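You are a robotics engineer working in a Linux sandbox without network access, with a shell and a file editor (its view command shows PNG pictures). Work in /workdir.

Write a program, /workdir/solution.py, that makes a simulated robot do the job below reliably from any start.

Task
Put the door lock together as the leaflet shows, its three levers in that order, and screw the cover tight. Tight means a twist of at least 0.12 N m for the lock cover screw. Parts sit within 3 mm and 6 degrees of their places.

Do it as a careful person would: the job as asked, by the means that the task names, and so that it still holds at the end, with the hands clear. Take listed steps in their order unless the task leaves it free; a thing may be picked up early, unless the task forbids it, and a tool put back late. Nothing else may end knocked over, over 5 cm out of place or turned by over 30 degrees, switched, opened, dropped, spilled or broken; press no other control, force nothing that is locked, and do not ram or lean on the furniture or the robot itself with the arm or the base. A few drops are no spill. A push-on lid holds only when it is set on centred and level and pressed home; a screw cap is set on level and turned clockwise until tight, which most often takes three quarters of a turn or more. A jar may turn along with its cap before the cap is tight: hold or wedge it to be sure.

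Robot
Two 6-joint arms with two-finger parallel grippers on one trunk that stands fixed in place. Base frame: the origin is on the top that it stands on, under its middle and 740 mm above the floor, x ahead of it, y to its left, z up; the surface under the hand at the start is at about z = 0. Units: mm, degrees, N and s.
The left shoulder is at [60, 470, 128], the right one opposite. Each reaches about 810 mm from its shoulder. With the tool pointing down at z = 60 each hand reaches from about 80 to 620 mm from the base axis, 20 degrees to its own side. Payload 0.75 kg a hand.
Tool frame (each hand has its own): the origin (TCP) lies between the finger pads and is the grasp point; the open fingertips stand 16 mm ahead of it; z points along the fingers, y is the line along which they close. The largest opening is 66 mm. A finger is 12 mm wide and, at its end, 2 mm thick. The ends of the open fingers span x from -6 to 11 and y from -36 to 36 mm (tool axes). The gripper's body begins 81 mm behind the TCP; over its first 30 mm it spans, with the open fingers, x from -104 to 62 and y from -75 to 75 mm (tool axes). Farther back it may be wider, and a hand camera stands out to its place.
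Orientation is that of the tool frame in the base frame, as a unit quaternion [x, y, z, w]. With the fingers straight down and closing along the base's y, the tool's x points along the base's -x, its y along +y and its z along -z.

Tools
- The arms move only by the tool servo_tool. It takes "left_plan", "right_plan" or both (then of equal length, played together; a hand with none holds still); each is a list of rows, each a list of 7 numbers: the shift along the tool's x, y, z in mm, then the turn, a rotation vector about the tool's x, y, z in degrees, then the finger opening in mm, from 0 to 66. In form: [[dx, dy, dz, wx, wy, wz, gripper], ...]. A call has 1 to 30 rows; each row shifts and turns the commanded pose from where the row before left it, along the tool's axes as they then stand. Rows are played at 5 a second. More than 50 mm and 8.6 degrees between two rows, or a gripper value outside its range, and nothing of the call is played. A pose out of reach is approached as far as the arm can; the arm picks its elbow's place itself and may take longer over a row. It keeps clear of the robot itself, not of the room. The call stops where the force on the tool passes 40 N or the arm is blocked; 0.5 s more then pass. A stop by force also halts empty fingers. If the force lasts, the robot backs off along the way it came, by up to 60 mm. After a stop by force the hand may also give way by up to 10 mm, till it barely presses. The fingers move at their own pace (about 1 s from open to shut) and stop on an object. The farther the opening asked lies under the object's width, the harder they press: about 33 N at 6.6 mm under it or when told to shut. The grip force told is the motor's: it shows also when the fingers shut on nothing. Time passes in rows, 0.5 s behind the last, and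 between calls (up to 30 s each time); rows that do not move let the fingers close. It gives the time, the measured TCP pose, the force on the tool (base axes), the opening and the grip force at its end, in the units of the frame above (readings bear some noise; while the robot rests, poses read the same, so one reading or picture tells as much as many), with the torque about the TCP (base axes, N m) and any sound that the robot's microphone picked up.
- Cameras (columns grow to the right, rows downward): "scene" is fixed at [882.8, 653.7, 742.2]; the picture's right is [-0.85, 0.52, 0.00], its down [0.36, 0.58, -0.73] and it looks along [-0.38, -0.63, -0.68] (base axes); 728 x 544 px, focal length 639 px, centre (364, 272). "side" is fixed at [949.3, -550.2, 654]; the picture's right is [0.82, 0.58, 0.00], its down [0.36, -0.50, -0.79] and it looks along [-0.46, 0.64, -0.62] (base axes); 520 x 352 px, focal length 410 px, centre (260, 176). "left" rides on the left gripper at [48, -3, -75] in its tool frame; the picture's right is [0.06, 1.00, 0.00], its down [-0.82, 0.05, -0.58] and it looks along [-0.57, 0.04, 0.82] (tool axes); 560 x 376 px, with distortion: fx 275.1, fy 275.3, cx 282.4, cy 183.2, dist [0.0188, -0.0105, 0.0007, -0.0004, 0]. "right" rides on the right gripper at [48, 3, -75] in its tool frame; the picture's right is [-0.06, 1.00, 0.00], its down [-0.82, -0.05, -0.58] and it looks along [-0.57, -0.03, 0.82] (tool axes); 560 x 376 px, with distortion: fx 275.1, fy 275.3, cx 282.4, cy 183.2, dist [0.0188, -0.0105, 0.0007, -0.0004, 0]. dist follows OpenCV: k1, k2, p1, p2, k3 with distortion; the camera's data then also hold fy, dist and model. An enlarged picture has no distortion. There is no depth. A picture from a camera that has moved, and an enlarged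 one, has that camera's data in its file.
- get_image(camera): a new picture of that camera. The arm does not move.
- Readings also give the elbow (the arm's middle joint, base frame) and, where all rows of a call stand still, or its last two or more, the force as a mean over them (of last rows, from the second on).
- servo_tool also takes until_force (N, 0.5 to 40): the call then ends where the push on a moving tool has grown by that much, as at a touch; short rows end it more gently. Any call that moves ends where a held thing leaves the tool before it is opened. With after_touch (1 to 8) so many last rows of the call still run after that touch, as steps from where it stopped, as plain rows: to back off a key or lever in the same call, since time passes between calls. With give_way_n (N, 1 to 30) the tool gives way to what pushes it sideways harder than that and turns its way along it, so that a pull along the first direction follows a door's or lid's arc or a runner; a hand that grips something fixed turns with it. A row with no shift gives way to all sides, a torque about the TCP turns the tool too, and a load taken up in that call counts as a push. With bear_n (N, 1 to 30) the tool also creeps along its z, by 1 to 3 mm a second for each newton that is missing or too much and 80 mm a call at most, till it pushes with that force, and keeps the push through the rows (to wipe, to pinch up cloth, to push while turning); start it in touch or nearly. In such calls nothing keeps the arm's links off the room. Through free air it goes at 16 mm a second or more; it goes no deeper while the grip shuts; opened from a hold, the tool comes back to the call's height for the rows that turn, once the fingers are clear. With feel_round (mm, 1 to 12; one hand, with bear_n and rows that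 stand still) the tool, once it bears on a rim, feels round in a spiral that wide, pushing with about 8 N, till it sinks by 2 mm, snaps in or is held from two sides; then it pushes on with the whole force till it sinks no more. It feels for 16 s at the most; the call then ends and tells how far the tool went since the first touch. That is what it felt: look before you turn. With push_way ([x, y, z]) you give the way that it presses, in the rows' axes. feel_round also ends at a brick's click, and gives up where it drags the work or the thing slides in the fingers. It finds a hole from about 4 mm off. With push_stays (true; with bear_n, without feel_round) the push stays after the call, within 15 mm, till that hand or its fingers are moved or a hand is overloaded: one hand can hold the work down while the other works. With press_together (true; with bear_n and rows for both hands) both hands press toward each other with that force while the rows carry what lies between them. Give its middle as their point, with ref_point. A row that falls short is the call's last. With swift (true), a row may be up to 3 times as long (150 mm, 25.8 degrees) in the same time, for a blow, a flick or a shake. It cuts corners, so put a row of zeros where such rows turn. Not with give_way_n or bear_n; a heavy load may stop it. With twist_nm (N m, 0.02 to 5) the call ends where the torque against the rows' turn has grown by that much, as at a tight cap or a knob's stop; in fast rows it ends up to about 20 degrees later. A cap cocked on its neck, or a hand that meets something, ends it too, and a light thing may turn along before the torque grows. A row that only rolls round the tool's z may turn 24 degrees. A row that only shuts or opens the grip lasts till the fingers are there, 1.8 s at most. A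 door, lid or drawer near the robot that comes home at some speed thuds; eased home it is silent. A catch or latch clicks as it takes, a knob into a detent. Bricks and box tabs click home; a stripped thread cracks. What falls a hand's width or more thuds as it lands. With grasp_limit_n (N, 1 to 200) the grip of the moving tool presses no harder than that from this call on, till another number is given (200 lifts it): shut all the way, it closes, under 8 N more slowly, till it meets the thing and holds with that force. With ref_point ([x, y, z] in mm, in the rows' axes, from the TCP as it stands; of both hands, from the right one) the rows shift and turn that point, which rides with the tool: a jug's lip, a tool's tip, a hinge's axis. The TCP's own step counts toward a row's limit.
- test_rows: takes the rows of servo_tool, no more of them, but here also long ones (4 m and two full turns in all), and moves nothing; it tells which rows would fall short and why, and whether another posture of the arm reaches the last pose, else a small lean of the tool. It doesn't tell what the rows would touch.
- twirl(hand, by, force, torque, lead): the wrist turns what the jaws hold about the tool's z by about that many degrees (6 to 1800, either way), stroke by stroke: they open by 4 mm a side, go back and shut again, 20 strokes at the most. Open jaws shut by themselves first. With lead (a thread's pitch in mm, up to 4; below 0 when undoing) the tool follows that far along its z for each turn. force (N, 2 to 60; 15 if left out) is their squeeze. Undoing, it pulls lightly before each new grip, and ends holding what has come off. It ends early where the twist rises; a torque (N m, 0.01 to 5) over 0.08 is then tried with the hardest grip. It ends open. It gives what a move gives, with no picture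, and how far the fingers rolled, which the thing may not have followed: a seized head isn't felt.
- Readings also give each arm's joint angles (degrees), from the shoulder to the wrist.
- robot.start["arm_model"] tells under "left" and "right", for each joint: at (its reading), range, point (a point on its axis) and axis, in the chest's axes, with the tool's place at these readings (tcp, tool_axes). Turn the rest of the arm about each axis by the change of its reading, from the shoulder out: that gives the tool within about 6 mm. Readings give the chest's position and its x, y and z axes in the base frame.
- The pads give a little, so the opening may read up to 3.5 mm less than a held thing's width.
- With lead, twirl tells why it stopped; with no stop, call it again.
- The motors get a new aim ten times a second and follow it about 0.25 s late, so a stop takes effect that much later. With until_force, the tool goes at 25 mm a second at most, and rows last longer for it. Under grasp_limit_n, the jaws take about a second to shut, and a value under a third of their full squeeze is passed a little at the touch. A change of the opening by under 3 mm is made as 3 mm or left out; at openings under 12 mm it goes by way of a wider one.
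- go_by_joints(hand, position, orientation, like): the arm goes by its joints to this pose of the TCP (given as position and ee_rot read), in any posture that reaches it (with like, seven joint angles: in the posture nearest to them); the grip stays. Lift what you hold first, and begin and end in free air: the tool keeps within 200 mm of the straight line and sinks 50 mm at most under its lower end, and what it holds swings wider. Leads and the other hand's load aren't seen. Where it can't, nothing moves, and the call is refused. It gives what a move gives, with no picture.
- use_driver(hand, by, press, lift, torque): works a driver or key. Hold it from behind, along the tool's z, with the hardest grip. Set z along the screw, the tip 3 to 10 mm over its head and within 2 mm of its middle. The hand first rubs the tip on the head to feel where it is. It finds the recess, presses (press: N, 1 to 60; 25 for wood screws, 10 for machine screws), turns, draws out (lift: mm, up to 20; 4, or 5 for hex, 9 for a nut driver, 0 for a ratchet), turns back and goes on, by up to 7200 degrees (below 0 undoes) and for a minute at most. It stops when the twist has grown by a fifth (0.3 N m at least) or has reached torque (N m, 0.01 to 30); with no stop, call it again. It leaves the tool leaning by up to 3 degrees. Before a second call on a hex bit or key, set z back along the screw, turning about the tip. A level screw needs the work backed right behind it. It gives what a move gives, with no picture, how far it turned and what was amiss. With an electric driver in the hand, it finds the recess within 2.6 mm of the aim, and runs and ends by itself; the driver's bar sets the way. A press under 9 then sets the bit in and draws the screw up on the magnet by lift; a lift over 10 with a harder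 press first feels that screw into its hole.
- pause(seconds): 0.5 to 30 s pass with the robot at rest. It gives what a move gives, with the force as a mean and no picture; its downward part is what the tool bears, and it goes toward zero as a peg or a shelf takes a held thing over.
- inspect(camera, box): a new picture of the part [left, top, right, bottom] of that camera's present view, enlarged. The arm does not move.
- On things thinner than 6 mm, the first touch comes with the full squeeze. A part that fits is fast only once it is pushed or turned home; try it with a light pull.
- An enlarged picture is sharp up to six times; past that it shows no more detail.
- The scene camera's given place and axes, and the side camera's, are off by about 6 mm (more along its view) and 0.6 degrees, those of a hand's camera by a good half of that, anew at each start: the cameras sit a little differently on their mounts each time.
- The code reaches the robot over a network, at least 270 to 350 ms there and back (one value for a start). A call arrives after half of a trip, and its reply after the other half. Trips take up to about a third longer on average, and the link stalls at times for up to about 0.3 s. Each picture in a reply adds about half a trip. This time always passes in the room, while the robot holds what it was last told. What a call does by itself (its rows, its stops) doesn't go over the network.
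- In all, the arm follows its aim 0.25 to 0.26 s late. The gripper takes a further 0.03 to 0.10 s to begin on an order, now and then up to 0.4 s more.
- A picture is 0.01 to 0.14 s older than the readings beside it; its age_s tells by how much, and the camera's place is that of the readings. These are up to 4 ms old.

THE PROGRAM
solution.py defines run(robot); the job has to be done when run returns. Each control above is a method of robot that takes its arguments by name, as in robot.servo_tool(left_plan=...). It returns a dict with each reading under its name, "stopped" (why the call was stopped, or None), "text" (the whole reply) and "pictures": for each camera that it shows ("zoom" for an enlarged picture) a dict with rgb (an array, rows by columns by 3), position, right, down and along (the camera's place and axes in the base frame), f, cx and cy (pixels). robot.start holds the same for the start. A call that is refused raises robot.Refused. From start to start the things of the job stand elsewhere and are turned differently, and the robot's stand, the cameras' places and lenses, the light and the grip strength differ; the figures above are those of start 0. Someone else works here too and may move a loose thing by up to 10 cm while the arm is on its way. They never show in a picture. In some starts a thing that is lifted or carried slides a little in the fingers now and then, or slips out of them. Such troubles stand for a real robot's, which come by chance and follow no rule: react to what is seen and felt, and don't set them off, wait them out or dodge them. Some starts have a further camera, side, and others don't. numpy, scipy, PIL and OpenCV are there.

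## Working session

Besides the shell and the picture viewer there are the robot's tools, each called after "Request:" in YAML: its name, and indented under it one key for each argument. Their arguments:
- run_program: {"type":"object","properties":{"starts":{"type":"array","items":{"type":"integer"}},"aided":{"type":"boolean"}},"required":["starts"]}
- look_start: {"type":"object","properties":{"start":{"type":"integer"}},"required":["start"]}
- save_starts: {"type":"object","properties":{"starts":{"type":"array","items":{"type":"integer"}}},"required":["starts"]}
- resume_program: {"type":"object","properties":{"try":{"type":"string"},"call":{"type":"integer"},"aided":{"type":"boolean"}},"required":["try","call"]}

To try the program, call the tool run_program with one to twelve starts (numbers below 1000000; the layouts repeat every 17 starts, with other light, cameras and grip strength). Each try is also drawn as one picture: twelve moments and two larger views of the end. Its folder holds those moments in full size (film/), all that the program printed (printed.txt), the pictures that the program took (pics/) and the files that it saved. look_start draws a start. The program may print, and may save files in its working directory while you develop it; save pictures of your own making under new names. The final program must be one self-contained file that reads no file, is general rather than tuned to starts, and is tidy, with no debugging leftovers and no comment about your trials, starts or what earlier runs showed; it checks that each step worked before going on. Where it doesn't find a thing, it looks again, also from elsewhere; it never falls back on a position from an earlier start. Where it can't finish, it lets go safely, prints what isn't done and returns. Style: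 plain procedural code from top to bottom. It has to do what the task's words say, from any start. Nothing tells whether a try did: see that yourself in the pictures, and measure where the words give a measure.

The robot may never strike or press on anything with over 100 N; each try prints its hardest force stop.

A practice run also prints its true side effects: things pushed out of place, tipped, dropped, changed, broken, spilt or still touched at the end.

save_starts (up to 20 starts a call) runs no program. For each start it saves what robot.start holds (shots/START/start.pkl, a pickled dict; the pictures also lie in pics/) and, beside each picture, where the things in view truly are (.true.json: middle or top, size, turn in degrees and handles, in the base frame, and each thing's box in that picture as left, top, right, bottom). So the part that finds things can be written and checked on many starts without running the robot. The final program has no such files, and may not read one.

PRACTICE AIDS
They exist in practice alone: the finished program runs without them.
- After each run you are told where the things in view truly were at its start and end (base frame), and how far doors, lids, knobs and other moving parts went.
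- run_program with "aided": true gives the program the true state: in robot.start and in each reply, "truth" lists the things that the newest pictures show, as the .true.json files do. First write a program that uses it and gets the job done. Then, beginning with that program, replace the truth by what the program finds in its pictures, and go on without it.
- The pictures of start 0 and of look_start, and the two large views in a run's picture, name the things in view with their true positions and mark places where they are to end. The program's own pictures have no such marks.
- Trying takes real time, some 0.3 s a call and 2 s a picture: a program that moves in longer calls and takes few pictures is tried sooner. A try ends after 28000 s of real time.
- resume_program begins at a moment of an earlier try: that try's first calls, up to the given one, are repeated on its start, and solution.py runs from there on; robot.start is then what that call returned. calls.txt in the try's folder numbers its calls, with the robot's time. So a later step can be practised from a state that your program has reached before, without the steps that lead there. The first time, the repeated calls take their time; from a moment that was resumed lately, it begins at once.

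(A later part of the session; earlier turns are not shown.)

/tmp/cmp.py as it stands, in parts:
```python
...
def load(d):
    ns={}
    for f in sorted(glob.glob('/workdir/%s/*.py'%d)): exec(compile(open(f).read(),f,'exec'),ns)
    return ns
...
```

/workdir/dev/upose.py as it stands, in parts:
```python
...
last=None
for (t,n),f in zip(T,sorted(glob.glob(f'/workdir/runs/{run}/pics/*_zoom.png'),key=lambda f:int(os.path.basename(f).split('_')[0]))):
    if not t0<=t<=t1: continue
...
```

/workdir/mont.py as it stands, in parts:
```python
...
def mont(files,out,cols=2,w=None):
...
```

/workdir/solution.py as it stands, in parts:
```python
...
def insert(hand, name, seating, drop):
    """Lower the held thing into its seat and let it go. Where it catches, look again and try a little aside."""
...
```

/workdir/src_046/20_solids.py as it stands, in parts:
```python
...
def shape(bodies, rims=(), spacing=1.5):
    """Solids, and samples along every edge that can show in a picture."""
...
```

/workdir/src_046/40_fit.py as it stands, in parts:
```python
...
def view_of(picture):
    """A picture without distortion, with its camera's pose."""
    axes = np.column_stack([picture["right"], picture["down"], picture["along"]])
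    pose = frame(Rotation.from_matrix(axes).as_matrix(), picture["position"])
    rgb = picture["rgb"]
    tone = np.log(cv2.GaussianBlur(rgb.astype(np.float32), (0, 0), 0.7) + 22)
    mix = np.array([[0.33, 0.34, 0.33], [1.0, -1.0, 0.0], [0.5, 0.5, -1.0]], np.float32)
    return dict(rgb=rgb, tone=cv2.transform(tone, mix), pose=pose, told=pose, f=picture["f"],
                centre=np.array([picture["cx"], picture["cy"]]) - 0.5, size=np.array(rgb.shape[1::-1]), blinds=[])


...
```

Request:
run_program:
  starts: [1207,2602,9014,15000,28006,47013,83003,140008,260013,505004,730011,960012]
  aided: false

```text
start 1207: the program ran to its end; ended at 1378 s after 968 calls; force stops 0; side effects: none; picture: runs/046_start1207/film.png
truly, at the start (base frame, mm): rim lock case middle [482.0, 22.0, 25.0], turned -151.0 degrees; latch bolt middle [326.0, -237.0, 14.0], turned 140.0 degrees; latch spring middle [382.0, -165.0, 14.0], turned 77.0 degrees; spindle follower middle [405.0, -319.0, 17.0], turned -101.0 degrees; dead bolt middle [430.0, -220.0, 25.0], turned 90.0 degrees; brass lock lever middle [530.0, -272.0, 19.0], turned 90.0 degrees; blued lock lever middle [485.0, -272.0, 19.0], turned 90.0 degrees; copper lock lever middle [575.0, -272.0, 19.0], turned 90.0 degrees; lock cover middle [500.0, 390.0, 19.0], turned -101.0 degrees; lock cover screw middle [483.0, 269.0, 13.0], turned 119.0 degrees; lock cover screw middle [458.0, 172.0, 4.0], turned 117.0 degrees; lock leaflet middle [179.0, 97.0, 133.0], turned 91.0 degrees; short screwdriver middle [380.0, 346.0, 57.0], turned -78.0 degrees; lock cover board middle [461.0, 299.0, 23.0], turned 97.0 degrees
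truly, at the end (base frame, mm): rim lock case middle [371.0, 72.0, 25.0], turned 177.0 degrees; latch bolt middle [402.0, 48.0, 35.0], turned 177.0 degrees; latch spring middle [334.0, 47.0, 33.0], turned 178.0 degrees; spindle follower middle [369.0, 70.0, 36.0], turned -134.0 degrees; dead bolt middle [399.0, 96.0, 36.0], turned 176.0 degrees; brass lock lever middle [377.0, 97.0, 33.0], turned 176.0 degrees; blued lock lever middle [378.0, 98.0, 36.0], turned 176.0 degrees; copper lock lever middle [378.0, 97.0, 39.0], turned 177.0 degrees; lock cover middle [371.0, 72.0, 51.0], turned 177.0 degrees; lock cover screw middle [318.0, 87.0, 43.0], turned 25.0 degrees; lock cover screw middle [403.0, 68.0, 43.0], turned 168.0 degrees; short screwdriver middle [380.0, 346.0, 57.0], turned -74.0 degrees; lock cover board middle [461.0, 299.0, 23.0], turned 97.0 degrees; laser level middle [230.0, 870.0, 95.0], turned -90.0 degrees; lock parts board middle [470.0, -224.0, 9.0], turned 90.0 degrees

start 2602: the program ran to its end; ended at 1581 s after 1022 calls; force stops 0; side effects: none; picture: runs/046_start2602/film.png
truly, at the start (base frame, mm): rim lock case middle [441.0, -27.0, 25.0], turned 94.0 degrees; latch bolt middle [370.0, -244.0, 16.0], turned -81.0 degrees; latch spring middle [434.0, -394.0, 5.0], turned -4.0 degrees; spindle follower middle [507.0, -259.0, 17.0], turned 126.0 degrees; dead bolt middle [495.0, -170.0, 17.0], turned 166.0 degrees; brass lock lever middle [533.0, -329.0, 19.0], turned 84.0 degrees; blued lock lever middle [488.0, -325.0, 19.0], turned 84.0 degrees; copper lock lever middle [577.0, -334.0, 19.0], turned 84.0 degrees; lock cover middle [551.0, 199.0, 23.0], turned -59.0 degrees; lock cover screw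 middle [451.0, 340.0, 12.0], turned 77.0 degrees; lock cover screw middle [436.0, 218.0, 13.0], turned -137.0 degrees; lock leaflet middle [200.0, 57.0, 133.0], turned 92.0 degrees; short screwdriver middle [392.0, 279.0, 57.0], turned -71.0 degrees; lock parts board middle [479.0, -271.0, 9.0], turned 84.0 degrees; lock cover board middle [477.0, 242.0, 23.0], turned 103.0 degrees
truly, at the end (base frame, mm): rim lock case middle [413.0, 50.0, 25.0], turned -168.0 degrees; latch bolt middle [449.0, 34.0, 35.0], turned -168.0 degrees; spindle follower middle [412.0, 48.0, 36.0], turned 60.0 degrees; dead bolt middle [433.0, 80.0, 36.0], turned -168.0 degrees; brass lock lever middle [413.0, 75.0, 33.0], turned -169.0 degrees; blued lock lever middle [413.0, 75.0, 36.0], turned -169.0 degrees; copper lock lever middle [413.0, 75.0, 39.0], turned -170.0 degrees; lock cover middle [413.0, 50.0, 51.0], turned -168.0 degrees; lock cover screw middle [445.0, 54.0, 43.0], turned 73.0 degrees; lock cover screw middle [358.0, 50.0, 43.0], turned 19.0 degrees; short screwdriver middle [392.0, 285.0, 57.0], turned -81.0 degrees; lock parts board middle [478.0, -271.0, 9.0], turned 84.0 degrees; lock cover board middle [476.0, 245.0, 23.0], turned 103.0 degrees

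start 9014: the program ran to its end; ended at 1520 s after 1065 calls; force stops 0; side effects: none; picture: runs/046_start9014/film.png
truly, at the start (base frame, mm): rim lock case middle [498.0, -6.0, 25.0], turned -13.0 degrees; latch bolt middle [287.0, -359.0, 14.0], turned 26.0 degrees; latch spring middle [438.0, -207.0, 14.0], turned -26.0 degrees; spindle follower middle [504.0, -170.0, 8.0], turned 33.0 degrees; dead bolt middle [363.0, -175.0, 13.0], turned 178.0 degrees; brass lock lever middle [495.0, -343.0, 19.0], turned 88.0 degrees; blued lock lever middle [450.0, -342.0, 19.0], turned 88.0 degrees; copper lock lever middle [540.0, -344.0, 19.0], turned 88.0 degrees; lock cover middle [606.0, 325.0, 20.0], turned 64.0 degrees; lock cover screw middle [515.0, 193.0, 13.0], turned -7.0 degrees; lock cover screw middle [463.0, 214.0, 13.0], turned -177.0 degrees; lock leaflet middle [171.0, -81.0, 133.0], turned 87.0 degrees; short screwdriver middle [412.0, 316.0, 57.0], turned -79.0 degrees; lock parts board middle [437.0, -289.0, 9.0], turned 88.0 degrees; lock cover board middle [492.0, 267.0, 23.0], turned 95.0 degrees
truly, at the end (base frame, mm): rim lock case middle [355.0, 56.0, 25.0], turned 79.0 degrees; latch bolt middle [327.0, 28.0, 35.0], turned 79.0 degrees; spindle follower middle [353.0, 58.0, 36.0], turned -55.0 degrees; dead bolt middle [375.0, 26.0, 36.0], turned 79.0 degrees; brass lock lever middle [380.0, 46.0, 33.0], turned 80.0 degrees; blued lock lever middle [379.0, 46.0, 36.0], turned 80.0 degrees; copper lock lever middle [379.0, 46.0, 39.0], turned 78.0 degrees; lock cover middle [355.0, 57.0, 51.0], turned 79.0 degrees; lock cover screw middle [347.0, 25.0, 43.0], turned 70.0 degrees; lock cover screw middle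 [377.0, 107.0, 43.0], turned -11.0 degrees; short screwdriver middle [410.0, 319.0, 57.0], turned -75.0 degrees; laser level middle [230.0, 820.0, 95.0], turned -90.0 degrees; lock parts board middle [436.0, -291.0, 9.0], turned 89.0 degrees; lock cover board middle [490.0, 268.0, 23.0], turned 95.0 degrees

start 15000: the program ran to its end; ended at 1729 s after 1228 calls; force stops 0; side effects: none; picture: runs/046_start15000/film.png
truly, at the start (base frame, mm): rim lock case middle [508.0, 24.0, 25.0], turned -168.0 degrees; latch bolt middle [329.0, -244.0, 16.0], turned -160.0 degrees; latch spring middle [539.0, -228.0, 14.0], turned 97.0 degrees; spindle follower middle [528.0, -152.0, 17.0], turned -92.0 degrees; dead bolt middle [401.0, -149.0, 17.0], turned 129.0 degrees; brass lock lever middle [522.0, -293.0, 19.0], turned 73.0 degrees; blued lock lever middle [479.0, -280.0, 19.0], turned 73.0 degrees; copper lock lever middle [565.0, -306.0, 19.0], turned 73.0 degrees; lock cover middle [537.0, 288.0, 24.0], turned 92.0 degrees; lock cover screw middle [595.0, 173.0, 4.0], turned -160.0 degrees; lock cover screw middle [464.0, 365.0, 13.0], turned 82.0 degrees; short screwdriver middle [401.0, 341.0, 57.0], turned -83.0 degrees; lock leaflet middle [192.0, 141.0, 133.0], turned 93.0 degrees; lock cover board middle [477.0, 287.0, 23.0], turned 92.0 degrees; lock parts board middle [479.0, -226.0, 9.0], turned 73.0 degrees
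truly, at the end (base frame, mm): rim lock case middle [403.0, 110.0, 25.0], turned 176.0 degrees; latch bolt middle [434.0, 85.0, 35.0], turned 176.0 degrees; spindle follower middle [400.0, 108.0, 36.0], turned 42.0 degrees; dead bolt middle [430.0, 133.0, 36.0], turned 176.0 degrees; brass lock lever middle [409.0, 134.0, 33.0], turned 174.0 degrees; blued lock lever middle [409.0, 134.0, 36.0], turned 174.0 degrees; copper lock lever middle [409.0, 134.0, 39.0], turned 174.0 degrees; lock cover middle [403.0, 109.0, 51.0], turned 176.0 degrees; lock cover screw middle [349.0, 125.0, 43.0], turned 170.0 degrees; short screwdriver middle [403.0, 346.0, 57.0], turned -83.0 degrees; laser level middle [230.0, 870.0, 95.0], turned -90.0 degrees; lock cover board middle [478.0, 290.0, 23.0], turned 90.0 degrees; lock parts board middle [479.0, -226.0, 9.0], turned 73.0 degrees

start 28006: the program ran to its end; ended at 1492 s after 1011 calls; force stops 0; side effects: none; picture: runs/046_start28006/film.png
truly, at the start (base frame, mm): rim lock case middle [528.0, 20.0, 25.0], turned -164.0 degrees; latch bolt middle [380.0, -155.0, 16.0], turned 2.0 degrees; latch spring middle [587.0, -212.0, 14.0], turned 63.0 degrees; spindle follower middle [432.0, -224.0, 17.0], turned -103.0 degrees; dead bolt middle [432.0, -342.0, 8.0], turned -3.0 degrees; brass lock lever middle [514.0, -280.0, 19.0], turned 85.0 degrees; blued lock lever middle [469.0, -276.0, 19.0], turned 85.0 degrees; copper lock lever middle [559.0, -284.0, 19.0], turned 85.0 degrees; lock cover middle [519.0, 302.0, 23.0], turned -92.0 degrees; lock cover screw middle [603.0, 299.0, 13.0], turned 54.0 degrees; lock cover screw middle [521.0, 176.0, 13.0], turned 151.0 degrees; lock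 leaflet middle [181.0, 124.0, 133.0], turned 86.0 degrees; short screwdriver middle [397.0, 308.0, 57.0], turned -80.0 degrees; lock cover board middle [476.0, 258.0, 23.0], turned 95.0 degrees; lock parts board middle [459.0, -223.0, 9.0], turned 85.0 degrees
truly, at the end (base frame, mm): rim lock case middle [388.0, 83.0, 25.0], turned 180.0 degrees; latch bolt middle [420.0, 61.0, 35.0], turned 180.0 degrees; latch spring middle [352.0, 56.0, 33.0], turned 180.0 degrees; spindle follower middle [386.0, 81.0, 36.0], turned 46.0 degrees; dead bolt middle [415.0, 109.0, 36.0], turned 180.0 degrees; brass lock lever middle [393.0, 108.0, 33.0], turned 178.0 degrees; blued lock lever middle [393.0, 109.0, 36.0], turned 179.0 degrees; copper lock lever middle [393.0, 109.0, 39.0], turned 179.0 degrees; lock cover middle [388.0, 83.0, 51.0], turned 179.0 degrees; lock cover screw middle [420.0, 81.0, 43.0], turned 25.0 degrees; lock cover screw middle [334.0, 96.0, 43.0], turned 57.0 degrees; short screwdriver middle [400.0, 318.0, 57.0], turned -76.0 degrees; laser level middle [230.0, 870.0, 95.0], turned -90.0 degrees; lock cover board middle [476.0, 265.0, 23.0], turned 93.0 degrees; lock parts board middle [459.0, -223.0, 9.0], turned 85.0 degrees
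truly, parts that move: laser level switch turns from -10 (shut) to 10 (open) degrees: -10 at the start, -10 to -10 on the way, -10 at the end

start 47013: the program ran to its end; ended at 1437 s after 951 calls; force stops 0; side effects: none; picture: runs/046_start47013/film.png
truly, at the start (base frame, mm): rim lock case middle [475.0, 86.0, 25.0], turned -3.0 degrees; latch bolt middle [254.0, -174.0, 7.0], turned -102.0 degrees; latch spring middle [508.0, -115.0, 14.0], turned -130.0 degrees; spindle follower middle [461.0, -128.0, 17.0], turned 4.0 degrees; dead bolt middle [578.0, -127.0, 18.0], turned -25.0 degrees; brass lock lever middle [562.0, -253.0, 19.0], turned 93.0 degrees; blued lock lever middle [518.0, -255.0, 19.0], turned 93.0 degrees; copper lock lever middle [607.0, -250.0, 19.0], turned 93.0 degrees; lock cover middle [555.0, 308.0, 24.0], turned 118.0 degrees; lock cover screw middle [444.0, 319.0, 13.0], turned -111.0 degrees; lock cover screw middle [455.0, 359.0, 13.0], turned -97.0 degrees; lock leaflet middle [198.0, 134.0, 133.0], turned 99.0 degrees; short screwdriver middle [408.0, 416.0, 57.0], turned -86.0 degrees; lock cover board middle [481.0, 358.0, 23.0], turned 89.0 degrees
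truly, at the end (base frame, mm): rim lock case middle [403.0, 137.0, 25.0], turned 89.0 degrees; latch bolt middle [380.0, 105.0, 35.0], turned 89.0 degrees; spindle follower middle [401.0, 139.0, 36.0], turned 135.0 degrees; dead bolt middle [429.0, 111.0, 36.0], turned 89.0 degrees; brass lock lever middle [429.0, 131.0, 33.0], turned 90.0 degrees; blued lock lever middle [429.0, 132.0, 36.0], turned 90.0 degrees; copper lock lever middle [428.0, 131.0, 39.0], turned 88.0 degrees; lock cover middle [403.0, 137.0, 51.0], turned 88.0 degrees; lock cover screw middle [416.0, 191.0, 43.0], turned 66.0 degrees; short screwdriver middle [407.0, 416.0, 57.0], turned -96.0 degrees; lock cover board middle [480.0, 358.0, 23.0], turned 89.0 degrees; laser level switch middle [230.0, 920.0, 147.0], turned to -10.0 degrees (shut -10.0, open 10.0); laser level middle [230.0, 920.0, 95.0], turned -90.0 degrees; lock parts board middle [500.0, -204.0, 9.0], turned 93.0 degrees
truly, parts that move: laser level switch turns from -10 (shut) to 10 (open) degrees: -10 at the start, -10 to -10 on the way, -10 at the end

start 83003: the program ran to its end; ended at 1296 s after 890 calls; force stops 0; side effects: none; picture: runs/046_start83003/film.png
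truly, at the start (base frame, mm): rim lock case middle [436.0, 15.0, 25.0], turned 174.0 degrees; latch bolt middle [322.0, -321.0, 12.0], turned 40.0 degrees; latch spring middle [536.0, -286.0, 14.0], turned 74.0 degrees; spindle follower middle [591.0, -296.0, 17.0], turned 15.0 degrees; dead bolt middle [483.0, -199.0, 17.0], turned 156.0 degrees; brass lock lever middle [534.0, -355.0, 19.0], turned 83.0 degrees; blued lock lever middle [490.0, -350.0, 19.0], turned 83.0 degrees; copper lock lever middle [579.0, -360.0, 19.0], turned 83.0 degrees; lock cover middle [576.0, 269.0, 23.0], turned -57.0 degrees; lock cover screw middle [460.0, 282.0, 13.0], turned -68.0 degrees; lock cover screw middle [453.0, 250.0, 13.0], turned 174.0 degrees; lock leaflet middle [192.0, 66.0, 133.0], turned 84.0 degrees; lock parts board middle [481.0, -296.0, 9.0], turned 83.0 degrees; short screwdriver middle [430.0, 335.0, 57.0], turned -101.0 degrees; lock cover board middle [485.0, 260.0, 23.0], turned 73.0 degrees
truly, at the end (base frame, mm): rim lock case middle [403.0, 80.0, 25.0], turned 172.0 degrees; latch bolt middle [432.0, 54.0, 35.0], turned 172.0 degrees; latch spring middle [363.0, 58.0, 33.0], turned 173.0 degrees; spindle follower middle [401.0, 78.0, 36.0], turned -141.0 degrees; dead bolt middle [432.0, 102.0, 36.0], turned 172.0 degrees; brass lock lever middle [411.0, 104.0, 33.0], turned 172.0 degrees; blued lock lever middle [411.0, 105.0, 36.0], turned 172.0 degrees; copper lock lever middle [411.0, 105.0, 39.0], turned 172.0 degrees; lock cover middle [403.0, 80.0, 51.0], turned 173.0 degrees; lock cover screw middle [434.0, 74.0, 43.0], turned 149.0 degrees; lock cover screw middle [351.0, 99.0, 43.0], turned -30.0 degrees; short screwdriver middle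 [429.0, 336.0, 57.0], turned -116.0 degrees; lock parts board middle [481.0, -296.0, 9.0], turned 83.0 degrees; lock cover board middle [482.0, 260.0, 23.0], turned 73.0 degrees

start 140008: the program ran to its end; ended at 1629 s after 1077 calls; force stops 0; side effects: none; picture: runs/046_start140008/film.png
truly, at the start (base frame, mm): rim lock case middle [520.0, 28.0, 25.0], turned -80.0 degrees; latch bolt middle [352.0, -331.0, 16.0], turned -20.0 degrees; latch spring middle [545.0, -221.0, 14.0], turned 2.0 degrees; spindle follower middle [634.0, -249.0, 8.0], turned 78.0 degrees; dead bolt middle [387.0, -247.0, 20.0], turned 157.0 degrees; brass lock lever middle [518.0, -303.0, 19.0], turned 81.0 degrees; blued lock lever middle [474.0, -296.0, 19.0], turned 81.0 degrees; copper lock lever middle [562.0, -310.0, 19.0], turned 81.0 degrees; lock cover middle [566.0, 251.0, 20.0], turned 144.0 degrees; lock cover screw middle [404.0, 299.0, 13.0], turned -161.0 degrees; lock cover screw middle [439.0, 189.0, 4.0], turned -121.0 degrees; lock leaflet middle [163.0, -50.0, 133.0], turned 90.0 degrees; lock cover board middle [453.0, 303.0, 23.0], turned 83.0 degrees; short screwdriver middle [386.0, 369.0, 57.0], turned -92.0 degrees; lock parts board middle [467.0, -243.0, 9.0], turned 81.0 degrees
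truly, at the end (base frame, mm): rim lock case middle [368.0, 74.0, 25.0], turned 58.0 degrees; latch bolt middle [333.0, 58.0, 35.0], turned 58.0 degrees; spindle follower middle [368.0, 76.0, 36.0], turned 105.0 degrees; dead bolt middle [377.0, 38.0, 36.0], turned 58.0 degrees; brass lock lever middle [388.0, 56.0, 33.0], turned 58.0 degrees; blued lock lever middle [388.0, 56.0, 36.0], turned 59.0 degrees; copper lock lever middle [388.0, 56.0, 39.0], turned 60.0 degrees; lock cover middle [367.0, 73.0, 51.0], turned 58.0 degrees; lock cover screw middle [406.0, 113.0, 43.0], turned 93.0 degrees; lock cover screw middle [349.0, 48.0, 43.0], turned 56.0 degrees; short screwdriver middle [385.0, 369.0, 57.0], turned -88.0 degrees; lock cover board middle [451.0, 304.0, 23.0], turned 83.0 degrees; lock parts board middle [466.0, -248.0, 9.0], turned 81.0 degrees

start 260013: the program ran to its end; ended at 1369 s after 923 calls; force stops 0; side effects: none; picture: runs/046_start260013/film.png
truly, at the start (base frame, mm): rim lock case middle [499.0, 16.0, 25.0], turned -15.0 degrees; latch bolt middle [242.0, -247.0, 7.0], turned -94.0 degrees; latch spring middle [394.0, -162.0, 14.0], turned -56.0 degrees; spindle follower middle [462.0, -157.0, 17.0], turned -58.0 degrees; dead bolt middle [490.0, -225.0, 20.0], turned -159.0 degrees; brass lock lever middle [531.0, -310.0, 19.0], turned 91.0 degrees; blued lock lever middle [486.0, -311.0, 19.0], turned 91.0 degrees; copper lock lever middle [576.0, -308.0, 19.0], turned 91.0 degrees; lock cover middle [551.0, 375.0, 21.0], turned -85.0 degrees; lock cover screw middle [520.0, 228.0, 13.0], turned -35.0 degrees; lock cover screw middle [582.0, 262.0, 13.0], turned -54.0 degrees; lock leaflet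 middle [199.0, 60.0, 133.0], turned 86.0 degrees; short screwdriver middle [402.0, 351.0, 57.0], turned -82.0 degrees; lock cover board middle [479.0, 298.0, 23.0], turned 93.0 degrees; lock parts board middle [469.0, -259.0, 9.0], turned 91.0 degrees
truly, at the end (base frame, mm): rim lock case middle [374.0, 88.0, 25.0], turned 78.0 degrees; latch bolt middle [346.0, 60.0, 35.0], turned 78.0 degrees; latch spring middle [355.0, 130.0, 33.0], turned 78.0 degrees; spindle follower middle [372.0, 90.0, 36.0], turned -56.0 degrees; dead bolt middle [394.0, 56.0, 36.0], turned 78.0 degrees; brass lock lever middle [398.0, 77.0, 33.0], turned 77.0 degrees; blued lock lever middle [398.0, 77.0, 36.0], turned 77.0 degrees; copper lock lever middle [399.0, 77.0, 39.0], turned 79.0 degrees; lock cover middle [374.0, 87.0, 51.0], turned 78.0 degrees; lock cover screw middle [365.0, 57.0, 43.0], turned -4.0 degrees; lock cover screw middle [397.0, 138.0, 43.0], turned -29.0 degrees; short screwdriver middle [404.0, 354.0, 57.0], turned -92.0 degrees; laser level middle [230.0, 870.0, 95.0], turned -90.0 degrees; lock cover board middle [480.0, 300.0, 23.0], turned 92.0 degrees; lock parts board middle [469.0, -259.0, 9.0], turned 91.0 degrees

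start 505004: the program ran to its end; ended at 1496 s after 1001 calls; force stops 0; side effects: none; picture: runs/046_start505004/film.png
truly, at the start (base frame, mm): rim lock case middle [457.0, 37.0, 25.0], turned -11.0 degrees; latch bolt middle [331.0, -230.0, 11.0], turned 78.0 degrees; latch spring middle [608.0, -120.0, 14.0], turned 80.0 degrees; spindle follower middle [387.0, -158.0, 17.0], turned 27.0 degrees; dead bolt middle [440.0, -289.0, 22.0], turned 90.0 degrees; brass lock lever middle [535.0, -276.0, 19.0], turned 90.0 degrees; blued lock lever middle [490.0, -276.0, 19.0], turned 90.0 degrees; copper lock lever middle [580.0, -276.0, 19.0], turned 90.0 degrees; lock cover middle [595.0, 267.0, 18.0], turned -125.0 degrees; lock cover screw middle [457.0, 316.0, 13.0], turned 150.0 degrees; lock cover screw middle [397.0, 199.0, 7.0], turned -89.0 degrees; lock leaflet middle [177.0, 69.0, 133.0], turned 85.0 degrees; lock parts board middle [474.0, -224.0, 9.0], turned 90.0 degrees; short screwdriver middle [393.0, 370.0, 57.0], turned -88.0 degrees; lock cover board middle [465.0, 310.0, 23.0], turned 87.0 degrees
truly, at the end (base frame, mm): rim lock case middle [359.0, 65.0, 25.0], turned 66.0 degrees; latch bolt middle [326.0, 46.0, 35.0], turned 66.0 degrees; spindle follower middle [358.0, 68.0, 36.0], turned -69.0 degrees; dead bolt middle [372.0, 31.0, 36.0], turned 65.0 degrees; brass lock lever middle [380.0, 50.0, 33.0], turned 65.0 degrees; blued lock lever middle [381.0, 50.0, 36.0], turned 68.0 degrees; copper lock lever middle [381.0, 50.0, 39.0], turned 66.0 degrees; lock cover middle [359.0, 66.0, 51.0], turned 66.0 degrees; lock cover screw middle [392.0, 109.0, 43.0], turned 50.0 degrees; short screwdriver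 middle [391.0, 370.0, 57.0], turned -101.0 degrees; lock cover board middle [462.0, 311.0, 23.0], turned 88.0 degrees; laser level middle [230.0, 870.0, 95.0], turned -90.0 degrees; lock parts board middle [476.0, -224.0, 9.0], turned 90.0 degrees

start 730011: the program ran to its end; ended at 1583 s after 1088 calls; force stops 0; side effects: none; picture: runs/046_start730011/film.png
truly, at the start (base frame, mm): rim lock case middle [506.0, 77.0, 25.0], turned 175.0 degrees; latch bolt middle [357.0, -243.0, 16.0], turned 89.0 degrees; latch spring middle [589.0, -177.0, 14.0], turned -76.0 degrees; spindle follower middle [472.0, -178.0, 17.0], turned 107.0 degrees; dead bolt middle [377.0, -82.0, 18.0], turned -153.0 degrees; brass lock lever middle [514.0, -251.0, 19.0], turned 83.0 degrees; blued lock lever middle [469.0, -245.0, 19.0], turned 83.0 degrees; copper lock lever middle [559.0, -256.0, 19.0], turned 83.0 degrees; lock cover middle [597.0, 352.0, 20.0], turned -50.0 degrees; lock cover screw middle [438.0, 386.0, 13.0], turned -34.0 degrees; lock parts board middle [460.0, -192.0, 9.0], turned 83.0 degrees; lock leaflet middle [179.0, 39.0, 133.0], turned 96.0 degrees; short screwdriver middle [403.0, 433.0, 57.0], turned -87.0 degrees; lock cover board middle [476.0, 373.0, 23.0], turned 88.0 degrees
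truly, at the end (base frame, mm): rim lock case middle [388.0, 115.0, 25.0], turned 82.0 degrees; latch bolt middle [362.0, 88.0, 35.0], turned 82.0 degrees; spindle follower middle [386.0, 117.0, 36.0], turned -56.0 degrees; dead bolt middle [411.0, 86.0, 36.0], turned 82.0 degrees; brass lock lever middle [414.0, 107.0, 33.0], turned 82.0 degrees; blued lock lever middle [413.0, 106.0, 36.0], turned 81.0 degrees; copper lock lever middle [414.0, 107.0, 39.0], turned 82.0 degrees; lock cover middle [389.0, 116.0, 51.0], turned 81.0 degrees; lock cover screw middle [408.0, 167.0, 43.0], turned 8.0 degrees; short screwdriver middle [404.0, 433.0, 57.0], turned -84.0 degrees; lock cover board middle [476.0, 374.0, 23.0], turned 88.0 degrees; laser level middle [230.0, 920.0, 95.0], turned -90.0 degrees; lock parts board middle [460.0, -192.0, 9.0], turned 83.0 degrees

start 960012: the program ran to its end; ended at 1419 s after 947 calls; force stops 0; side effects: none; picture: runs/046_start960012/film.png
truly, at the start (base frame, mm): rim lock case middle [403.0, 101.0, 25.0], turned -172.0 degrees; latch bolt middle [344.0, -125.0, 16.0], turned -124.0 degrees; latch spring middle [540.0, -108.0, 14.0], turned 113.0 degrees; spindle follower middle [507.0, -167.0, 17.0], turned -174.0 degrees; dead bolt middle [435.0, -206.0, 25.0], turned 79.0 degrees; brass lock lever middle [543.0, -241.0, 19.0], turned 95.0 degrees; blued lock lever middle [498.0, -245.0, 19.0], turned 95.0 degrees; copper lock lever middle [588.0, -237.0, 19.0], turned 95.0 degrees; lock cover middle [602.0, 436.0, 18.0], turned -31.0 degrees; lock cover screw middle [602.0, 278.0, 13.0], turned -130.0 degrees; lock cover screw middle [481.0, 248.0, 4.0], turned -5.0 degrees; short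 screwdriver middle [427.0, 429.0, 57.0], turned -94.0 degrees; lock cover board middle [491.0, 361.0, 23.0], turned 81.0 degrees; lock leaflet middle [159.0, 65.0, 133.0], turned 91.0 degrees; lock parts board middle [479.0, -195.0, 9.0], turned 95.0 degrees
truly, at the end (base frame, mm): rim lock case middle [350.0, 86.0, 25.0], turned 91.0 degrees; latch bolt middle [328.0, 53.0, 35.0], turned 91.0 degrees; spindle follower middle [347.0, 88.0, 36.0], turned -43.0 degrees; dead bolt middle [376.0, 60.0, 36.0], turned 90.0 degrees; brass lock lever middle [376.0, 82.0, 33.0], turned 91.0 degrees; blued lock lever middle [376.0, 82.0, 36.0], turned 91.0 degrees; copper lock lever middle [376.0, 81.0, 39.0], turned 91.0 degrees; lock cover middle [350.0, 86.0, 51.0], turned 91.0 degrees; lock cover screw middle [361.0, 140.0, 43.0], turned 64.0 degrees; lock cover screw middle [348.0, 54.0, 43.0], turned 15.0 degrees; short screwdriver middle [426.0, 429.0, 57.0], turned -92.0 degrees; lock cover board middle [491.0, 361.0, 23.0], turned 81.0 degrees; laser level switch middle [230.0, 920.0, 147.0], turned to -10.0 degrees (shut -10.0, open 10.0); laser level middle [230.0, 920.0, 95.0], turned -90.0 degrees; lock parts board middle [479.0, -195.0, 9.0], turned 95.0 degrees
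truly, parts that move: laser level switch turns from -10 (shut) to 10 (open) degrees: -10 at the start, -10 to -10 on the way, -10 at the end
```

```bash
cd /workdir
cmp solution.py solution_046.py && cat runs/046_*/printed.txt | wc -c; cat > /tmp/v.py <<'E'
import numpy as np
# case, latch, spring, follower, dead bolt, brass, blued, copper, cover, screws (x,y,z,yaw) as told at the end
D={1207:[(371,72,25,177),(402,48,35,177),(334,47,33,178),(369,70,36,-134),(399,96,36,176),(377,97,33,176),(378,98,36,176),(378,97,39,177),(371,72,51,177),(318,87,43,0),(403,68,43,0)],
2602:[(413,50,25,-168),(449,34,35,-168),None,(412,48,36,60),(433,80,36,-168),(413,75,33,-169),(413,75,36,-169),(413,75,39,-170),(413,50,51,-168),(445,54,43,0),(358,50,43,0)],
9014:[(355,56,25,79),(327,28,35,79),None,(353,58,36,-55),(375,26,36,79),(380,46,33,80),(379,46,36,80),(379,46,39,78),(355,57,51,79),(347,25,43,0),(377,107,43,0)],
15000:[(403,110,25,176),(434,85,35,176),None,(400,108,36,42),(430,133,36,176),(409,134,33,174),(409,134,36,174),(409,134,39,174),(403,109,51,176),(349,125,43,0)],
28006:[(388,83,25,180),(420,61,35,180),(352,56,33,180),(386,81,36,46),(415,109,36,180),(393,108,33,178),(393,109,36,179),(393,109,39,179),(388,83,51,179),(420,81,43,0),(334,96,43,0)],
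47013:[(403,137,25,89),(380,105,35,89),None,(401,139,36,135),(429,111,36,89),(429,131,33,90),(429,132,36,90),(428,131,39,88),(403,137,51,88),(416,191,43,0)],
83003:[(403,80,25,172),(432,54,35,172),(363,58,33,173),(401,78,36,-141),(432,102,36,172),(411,104,33,172),(411,105,36,172),(411,105,39,172),(403,80,51,173),(434,74,43,0),(351,99,43,0)],
140008:[(368,74,25,58),(333,58,35,58),None,(368,76,36,105),(377,38,36,58),(388,56,33,58),(388,56,36,59),(388,56,39,60),(367,73,51,58),(406,113,43,0),(349,48,43,0)],
260013:[(374,88,25,78),(346,60,35,78),(355,130,33,78),(372,90,36,-56),(394,56,36,78),(398,77,33,77),(398,77,36,77),(399,77,39,79),(374,87,51,78),(365,57,43,0),(397,138,43,0)],
505004:[(359,65,25,66),(326,46,35,66),None,(358,68,36,-69),(372,31,36,65),(380,50,33,65),(381,50,36,68),(381,50,39,66),(359,66,51,66),(392,109,43,0)],
730011:[(388,115,25,82),(362,88,35,82),None,(386,117,36,-56),(411,86,36,82),(414,107,33,82),(413,106,36,81),(414,107,39,82),(389,116,51,81),(408,167,43,0)],
960012:[(350,86,25,91),(328,53,35,91),None,(347,88,36,-43),(376,60,36,90),(376,82,33,91),(376,82,36,91),(376,81,39,91),(350,86,51,91),(361,140,43,0),(348,54,43,0)]}
S=[(-32,22.5,0),(37.5,27,0),(2,2,45),(-26,-26,0),(-5,-26,0),(-5,-26,0),(-5,-26,0),(0,0,0)]
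print('start: (mm,deg) off for latch spring follower bolt brass blued copper cover | screws mm,z')
for s,L in D.items():
    c=L[0]; rel=lambda p:complex(p[0]-c[0],p[1]-c[1])*np.exp(-1j*np.radians(c[3])); o=[]
    for p,t in zip(L[1:9],S): o.append('   -   ' if p is None else '%.1f/%+3d'%(abs(rel(p)-complex(*t[:2])),(p[3]-c[3]-t[2]+90)%180-90))
    print('%7d'%s,*o,'|',*['%.1f,%d'%(min(abs(rel(p)-h) for h in (-32+2j,54-12j)),p[2]) for p in L[9:]])
E
python /tmp/v.py; python - <<'E'
import sys,glob,numpy as np
from PIL import Image
sys.path.insert(0,'/workdir'); from mont import mont
out=[]
for d in sorted(glob.glob('/workdir/runs/046_*'),key=lambda d:int(d.split('start')[1])):
    im=np.array(Image.open(d+'/film.png').convert('RGB'))[600:1000,50:590]; 
    import cv2; im=np.ascontiguousarray(im); cv2.putText(im,d.split('start')[1],(4,390),0,.7,(0,255,255),2); out.append(im)
mont(out,'/tmp/m.png',3,540)
E
```

```text
0
start: (mm,deg) off for latch spring follower bolt brass blued copper cover | screws mm,z
   1207 0.3/ +0 1.9/ +1 0.1/ +4 0.9/ -1 0.8/ -1 0.7/ -1 1.0/ +0 0.0/ +0 | 0.4,43 0.4,43
   2602 0.6/ +0    -    0.7/ +3 0.8/ +0 1.6/ -1 1.6/ -1 1.6/ -2 0.0/ +0 | 0.8,43 0.6,43
   9014 0.9/ +0    -    0.5/ +1 0.7/ +0 0.5/ +1 0.6/ +1 0.6/ -1 1.0/ +0 | 0.1,43 0.3,43
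  15000 0.7/ +0    -    0.9/ +1 1.4/ +0 1.8/ -2 1.8/ -2 1.8/ -2 1.0/ +0 | 1.2,43
  28006 0.5/ +0 1.5/ +0 0.0/ +1 1.0/ +0 1.0/ -2 0.0/ -1 0.0/ -1 0.0/ -1 | 0.0,43 1.0,43
  47013 0.4/ +0    -    0.0/ +1 0.6/ +0 0.6/ +1 0.5/ +1 1.1/ -1 0.0/ -1 | 0.2,43
  83003 0.9/ +0 1.0/ +1 0.4/ +2 0.4/ +0 1.2/ +0 0.6/ +0 0.6/ +0 0.0/ +1 | 0.6,43 0.4,43
 140008 1.3/ +0    -    1.0/ +2 0.7/ +0 0.6/ +0 0.6/ +1 0.6/ +2 1.4/ +0 | 0.9,43 0.4,43
 260013 1.5/ +0 0.5/ +0 0.6/ +1 1.2/ +0 0.8/ -1 0.8/ -1 0.9/ +1 1.0/ +0 | 0.4,43 0.3,43
 505004 1.2/ +0    -    0.4/ +0 0.4/ -1 0.7/ -1 0.3/ +2 0.3/ +0 1.0/ +0 | 0.5,43
 730011 1.7/ +0    -    0.4/ -3 0.9/ +0 1.1/ +0 0.4/ -1 1.1/ +0 1.4/ -1 | 0.6,43
 960012 0.6/ +0    -    1.0/ +1 0.6/ -1 0.6/ +0 0.6/ +0 0.5/ +0 0.0/ +0 | 0.2,43 0.6,43
```

View /tmp/m.png

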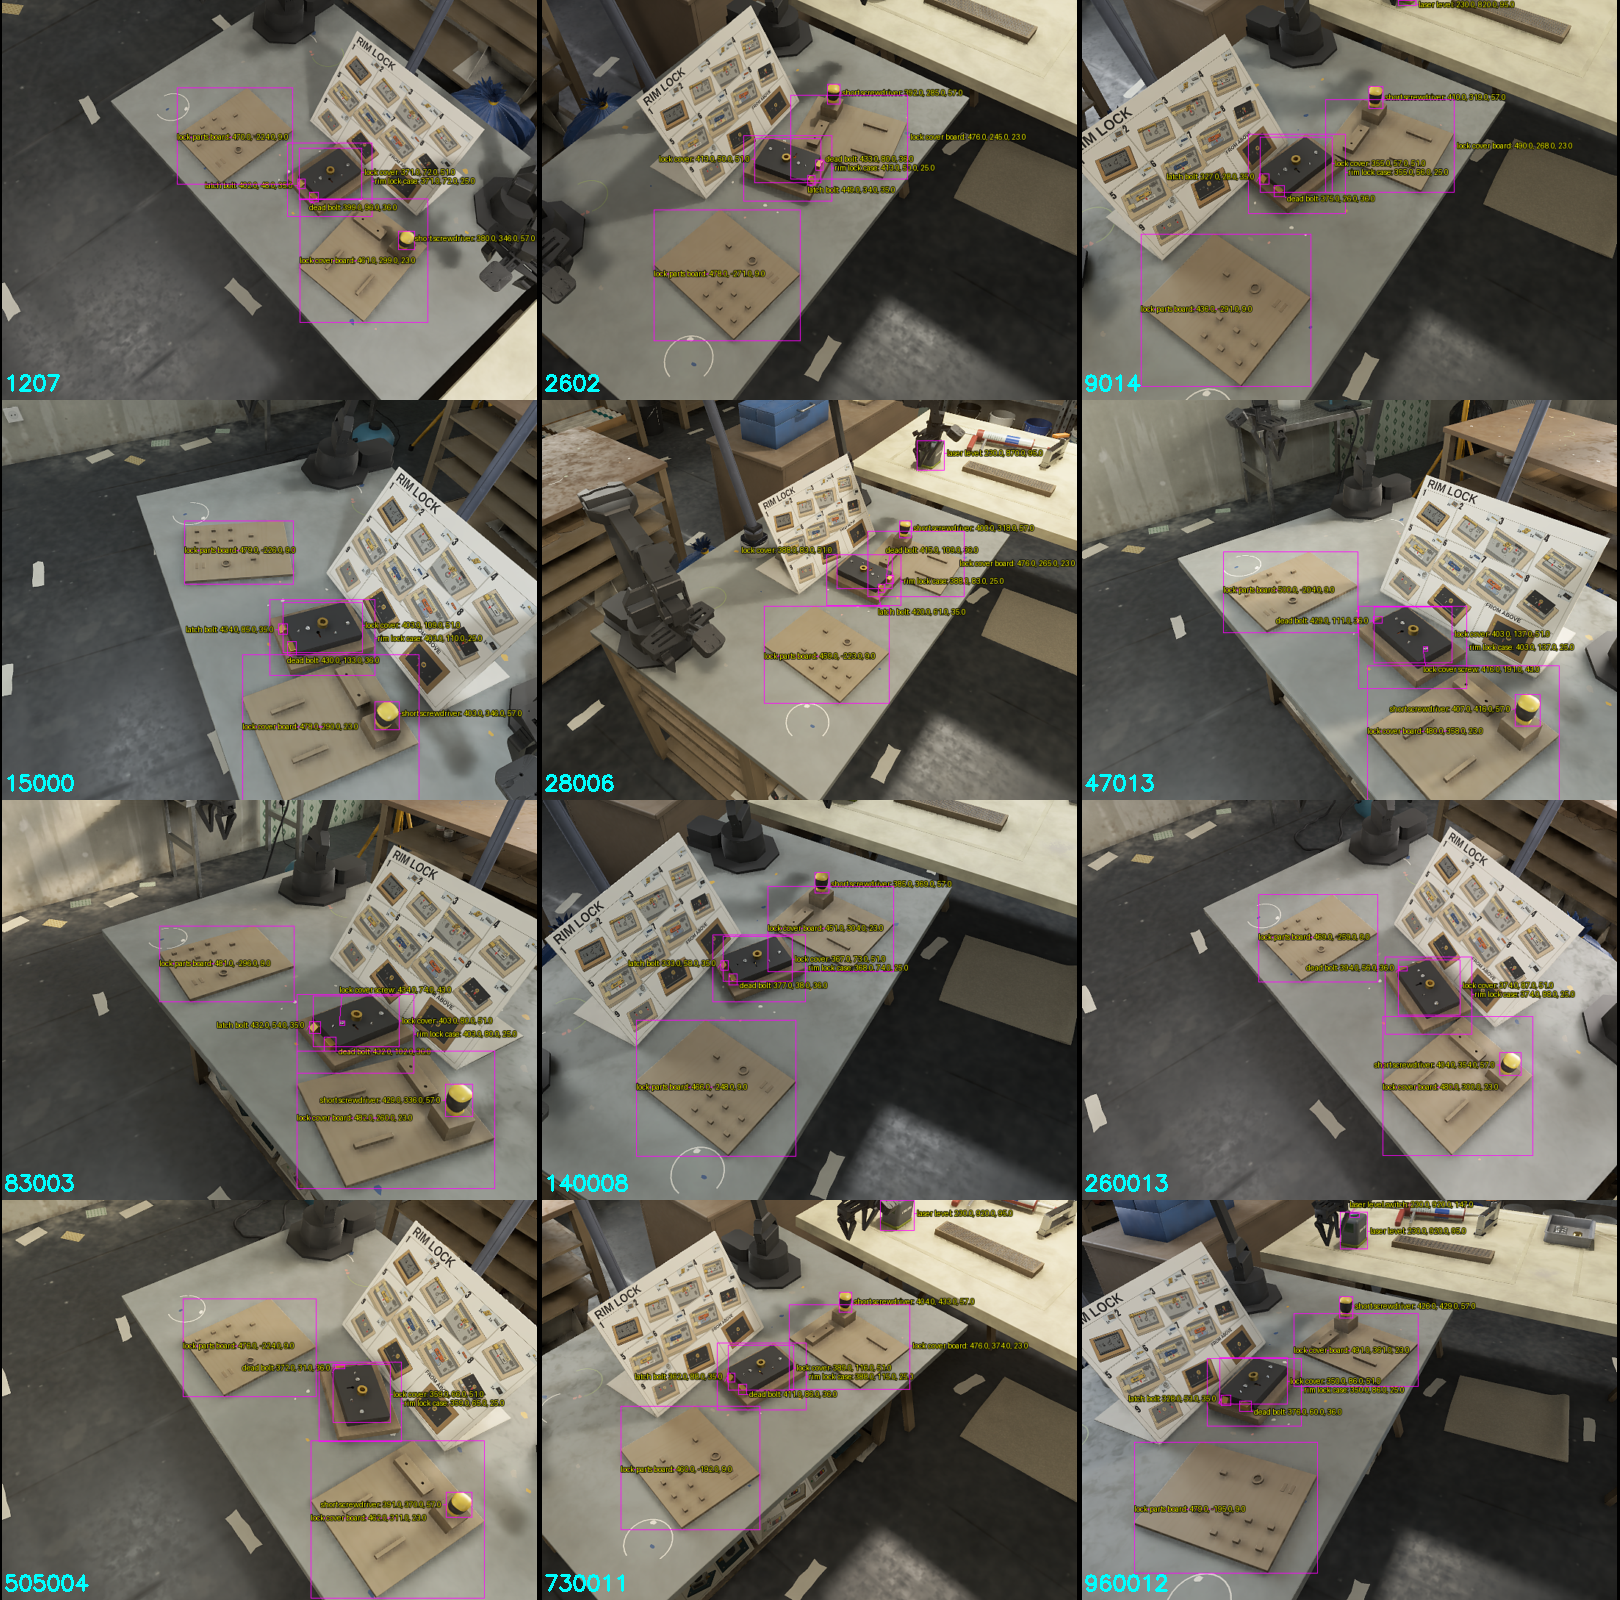

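```bash
cd /workdir; cat > /tmp/c.py <<'E'
import sys,glob,os,json,numpy as np,cv2
from PIL import Image
sys.path.insert(0,'/workdir'); from mont import mont
def tile(f,t):
    im=np.array(Image.open(f).convert('RGB')); s=min(266/im.shape[1],190/im.shape[0]); im=cv2.resize(im,None,fx=s,fy=s,interpolation=cv2.INTER_AREA)
    c=np.zeros((190,266,3),np.uint8); c[:im.shape[0],:im.shape[1]]=(255*(im[:190,:266]/255.)**.8); cv2.putText(c,t,(3,14),0,.5,(0,255,255),1); return c
out=[]
for d in sorted(glob.glob('/workdir/runs/046_*'),key=lambda d:int(d.split('start')[1])):
    F=sorted(glob.glob(d+'/pics/*_zoom.png'),key=lambda f:int(os.path.basename(f).split('_')[0])); J=[json.load(open(f[:-3]+'json')) for f in F]
    hand=[j['position'][0]<800 and j['position'][2]<560 for j in J]; last=None
    for k,f in enumerate(F):
        if hand[k] and k>len(F)*.4 and J[k]['position'][2]>200 and J[k]['along'][2]<-.8:
            h=cv2.cvtColor(np.array(Image.open(f).convert('RGB').reduce(4)),cv2.COLOR_RGB2HSV)
            if ((h[...,0]>4)&(h[...,0]<14)&(h[...,1]>150)&(h[...,2]>110)).mean()>.05: last=k
    fixed=[k for k in range(len(F)) if not hand[k]]
    n=d.split('start')[1]
    out+=[tile(F[last-4],n+' inside'),tile(F[last-1],n+' spring'),tile(F[fixed[-1]],n+' cover')]
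mont(out,'/tmp/m.png',6,266)
E
python /tmp/c.py
```

```text
Traceback (most recent call last):
  File "/tmp/c.py", line 17, in <module>
    out+=[tile(F[last-4],n+' inside'),tile(F[last-1],n+' spring'),tile(F[fixed[-1]],n+' cover')]
                 ~~~~^~
TypeError: unsupported operand type(s) for -: 'NoneType' and 'int'
```

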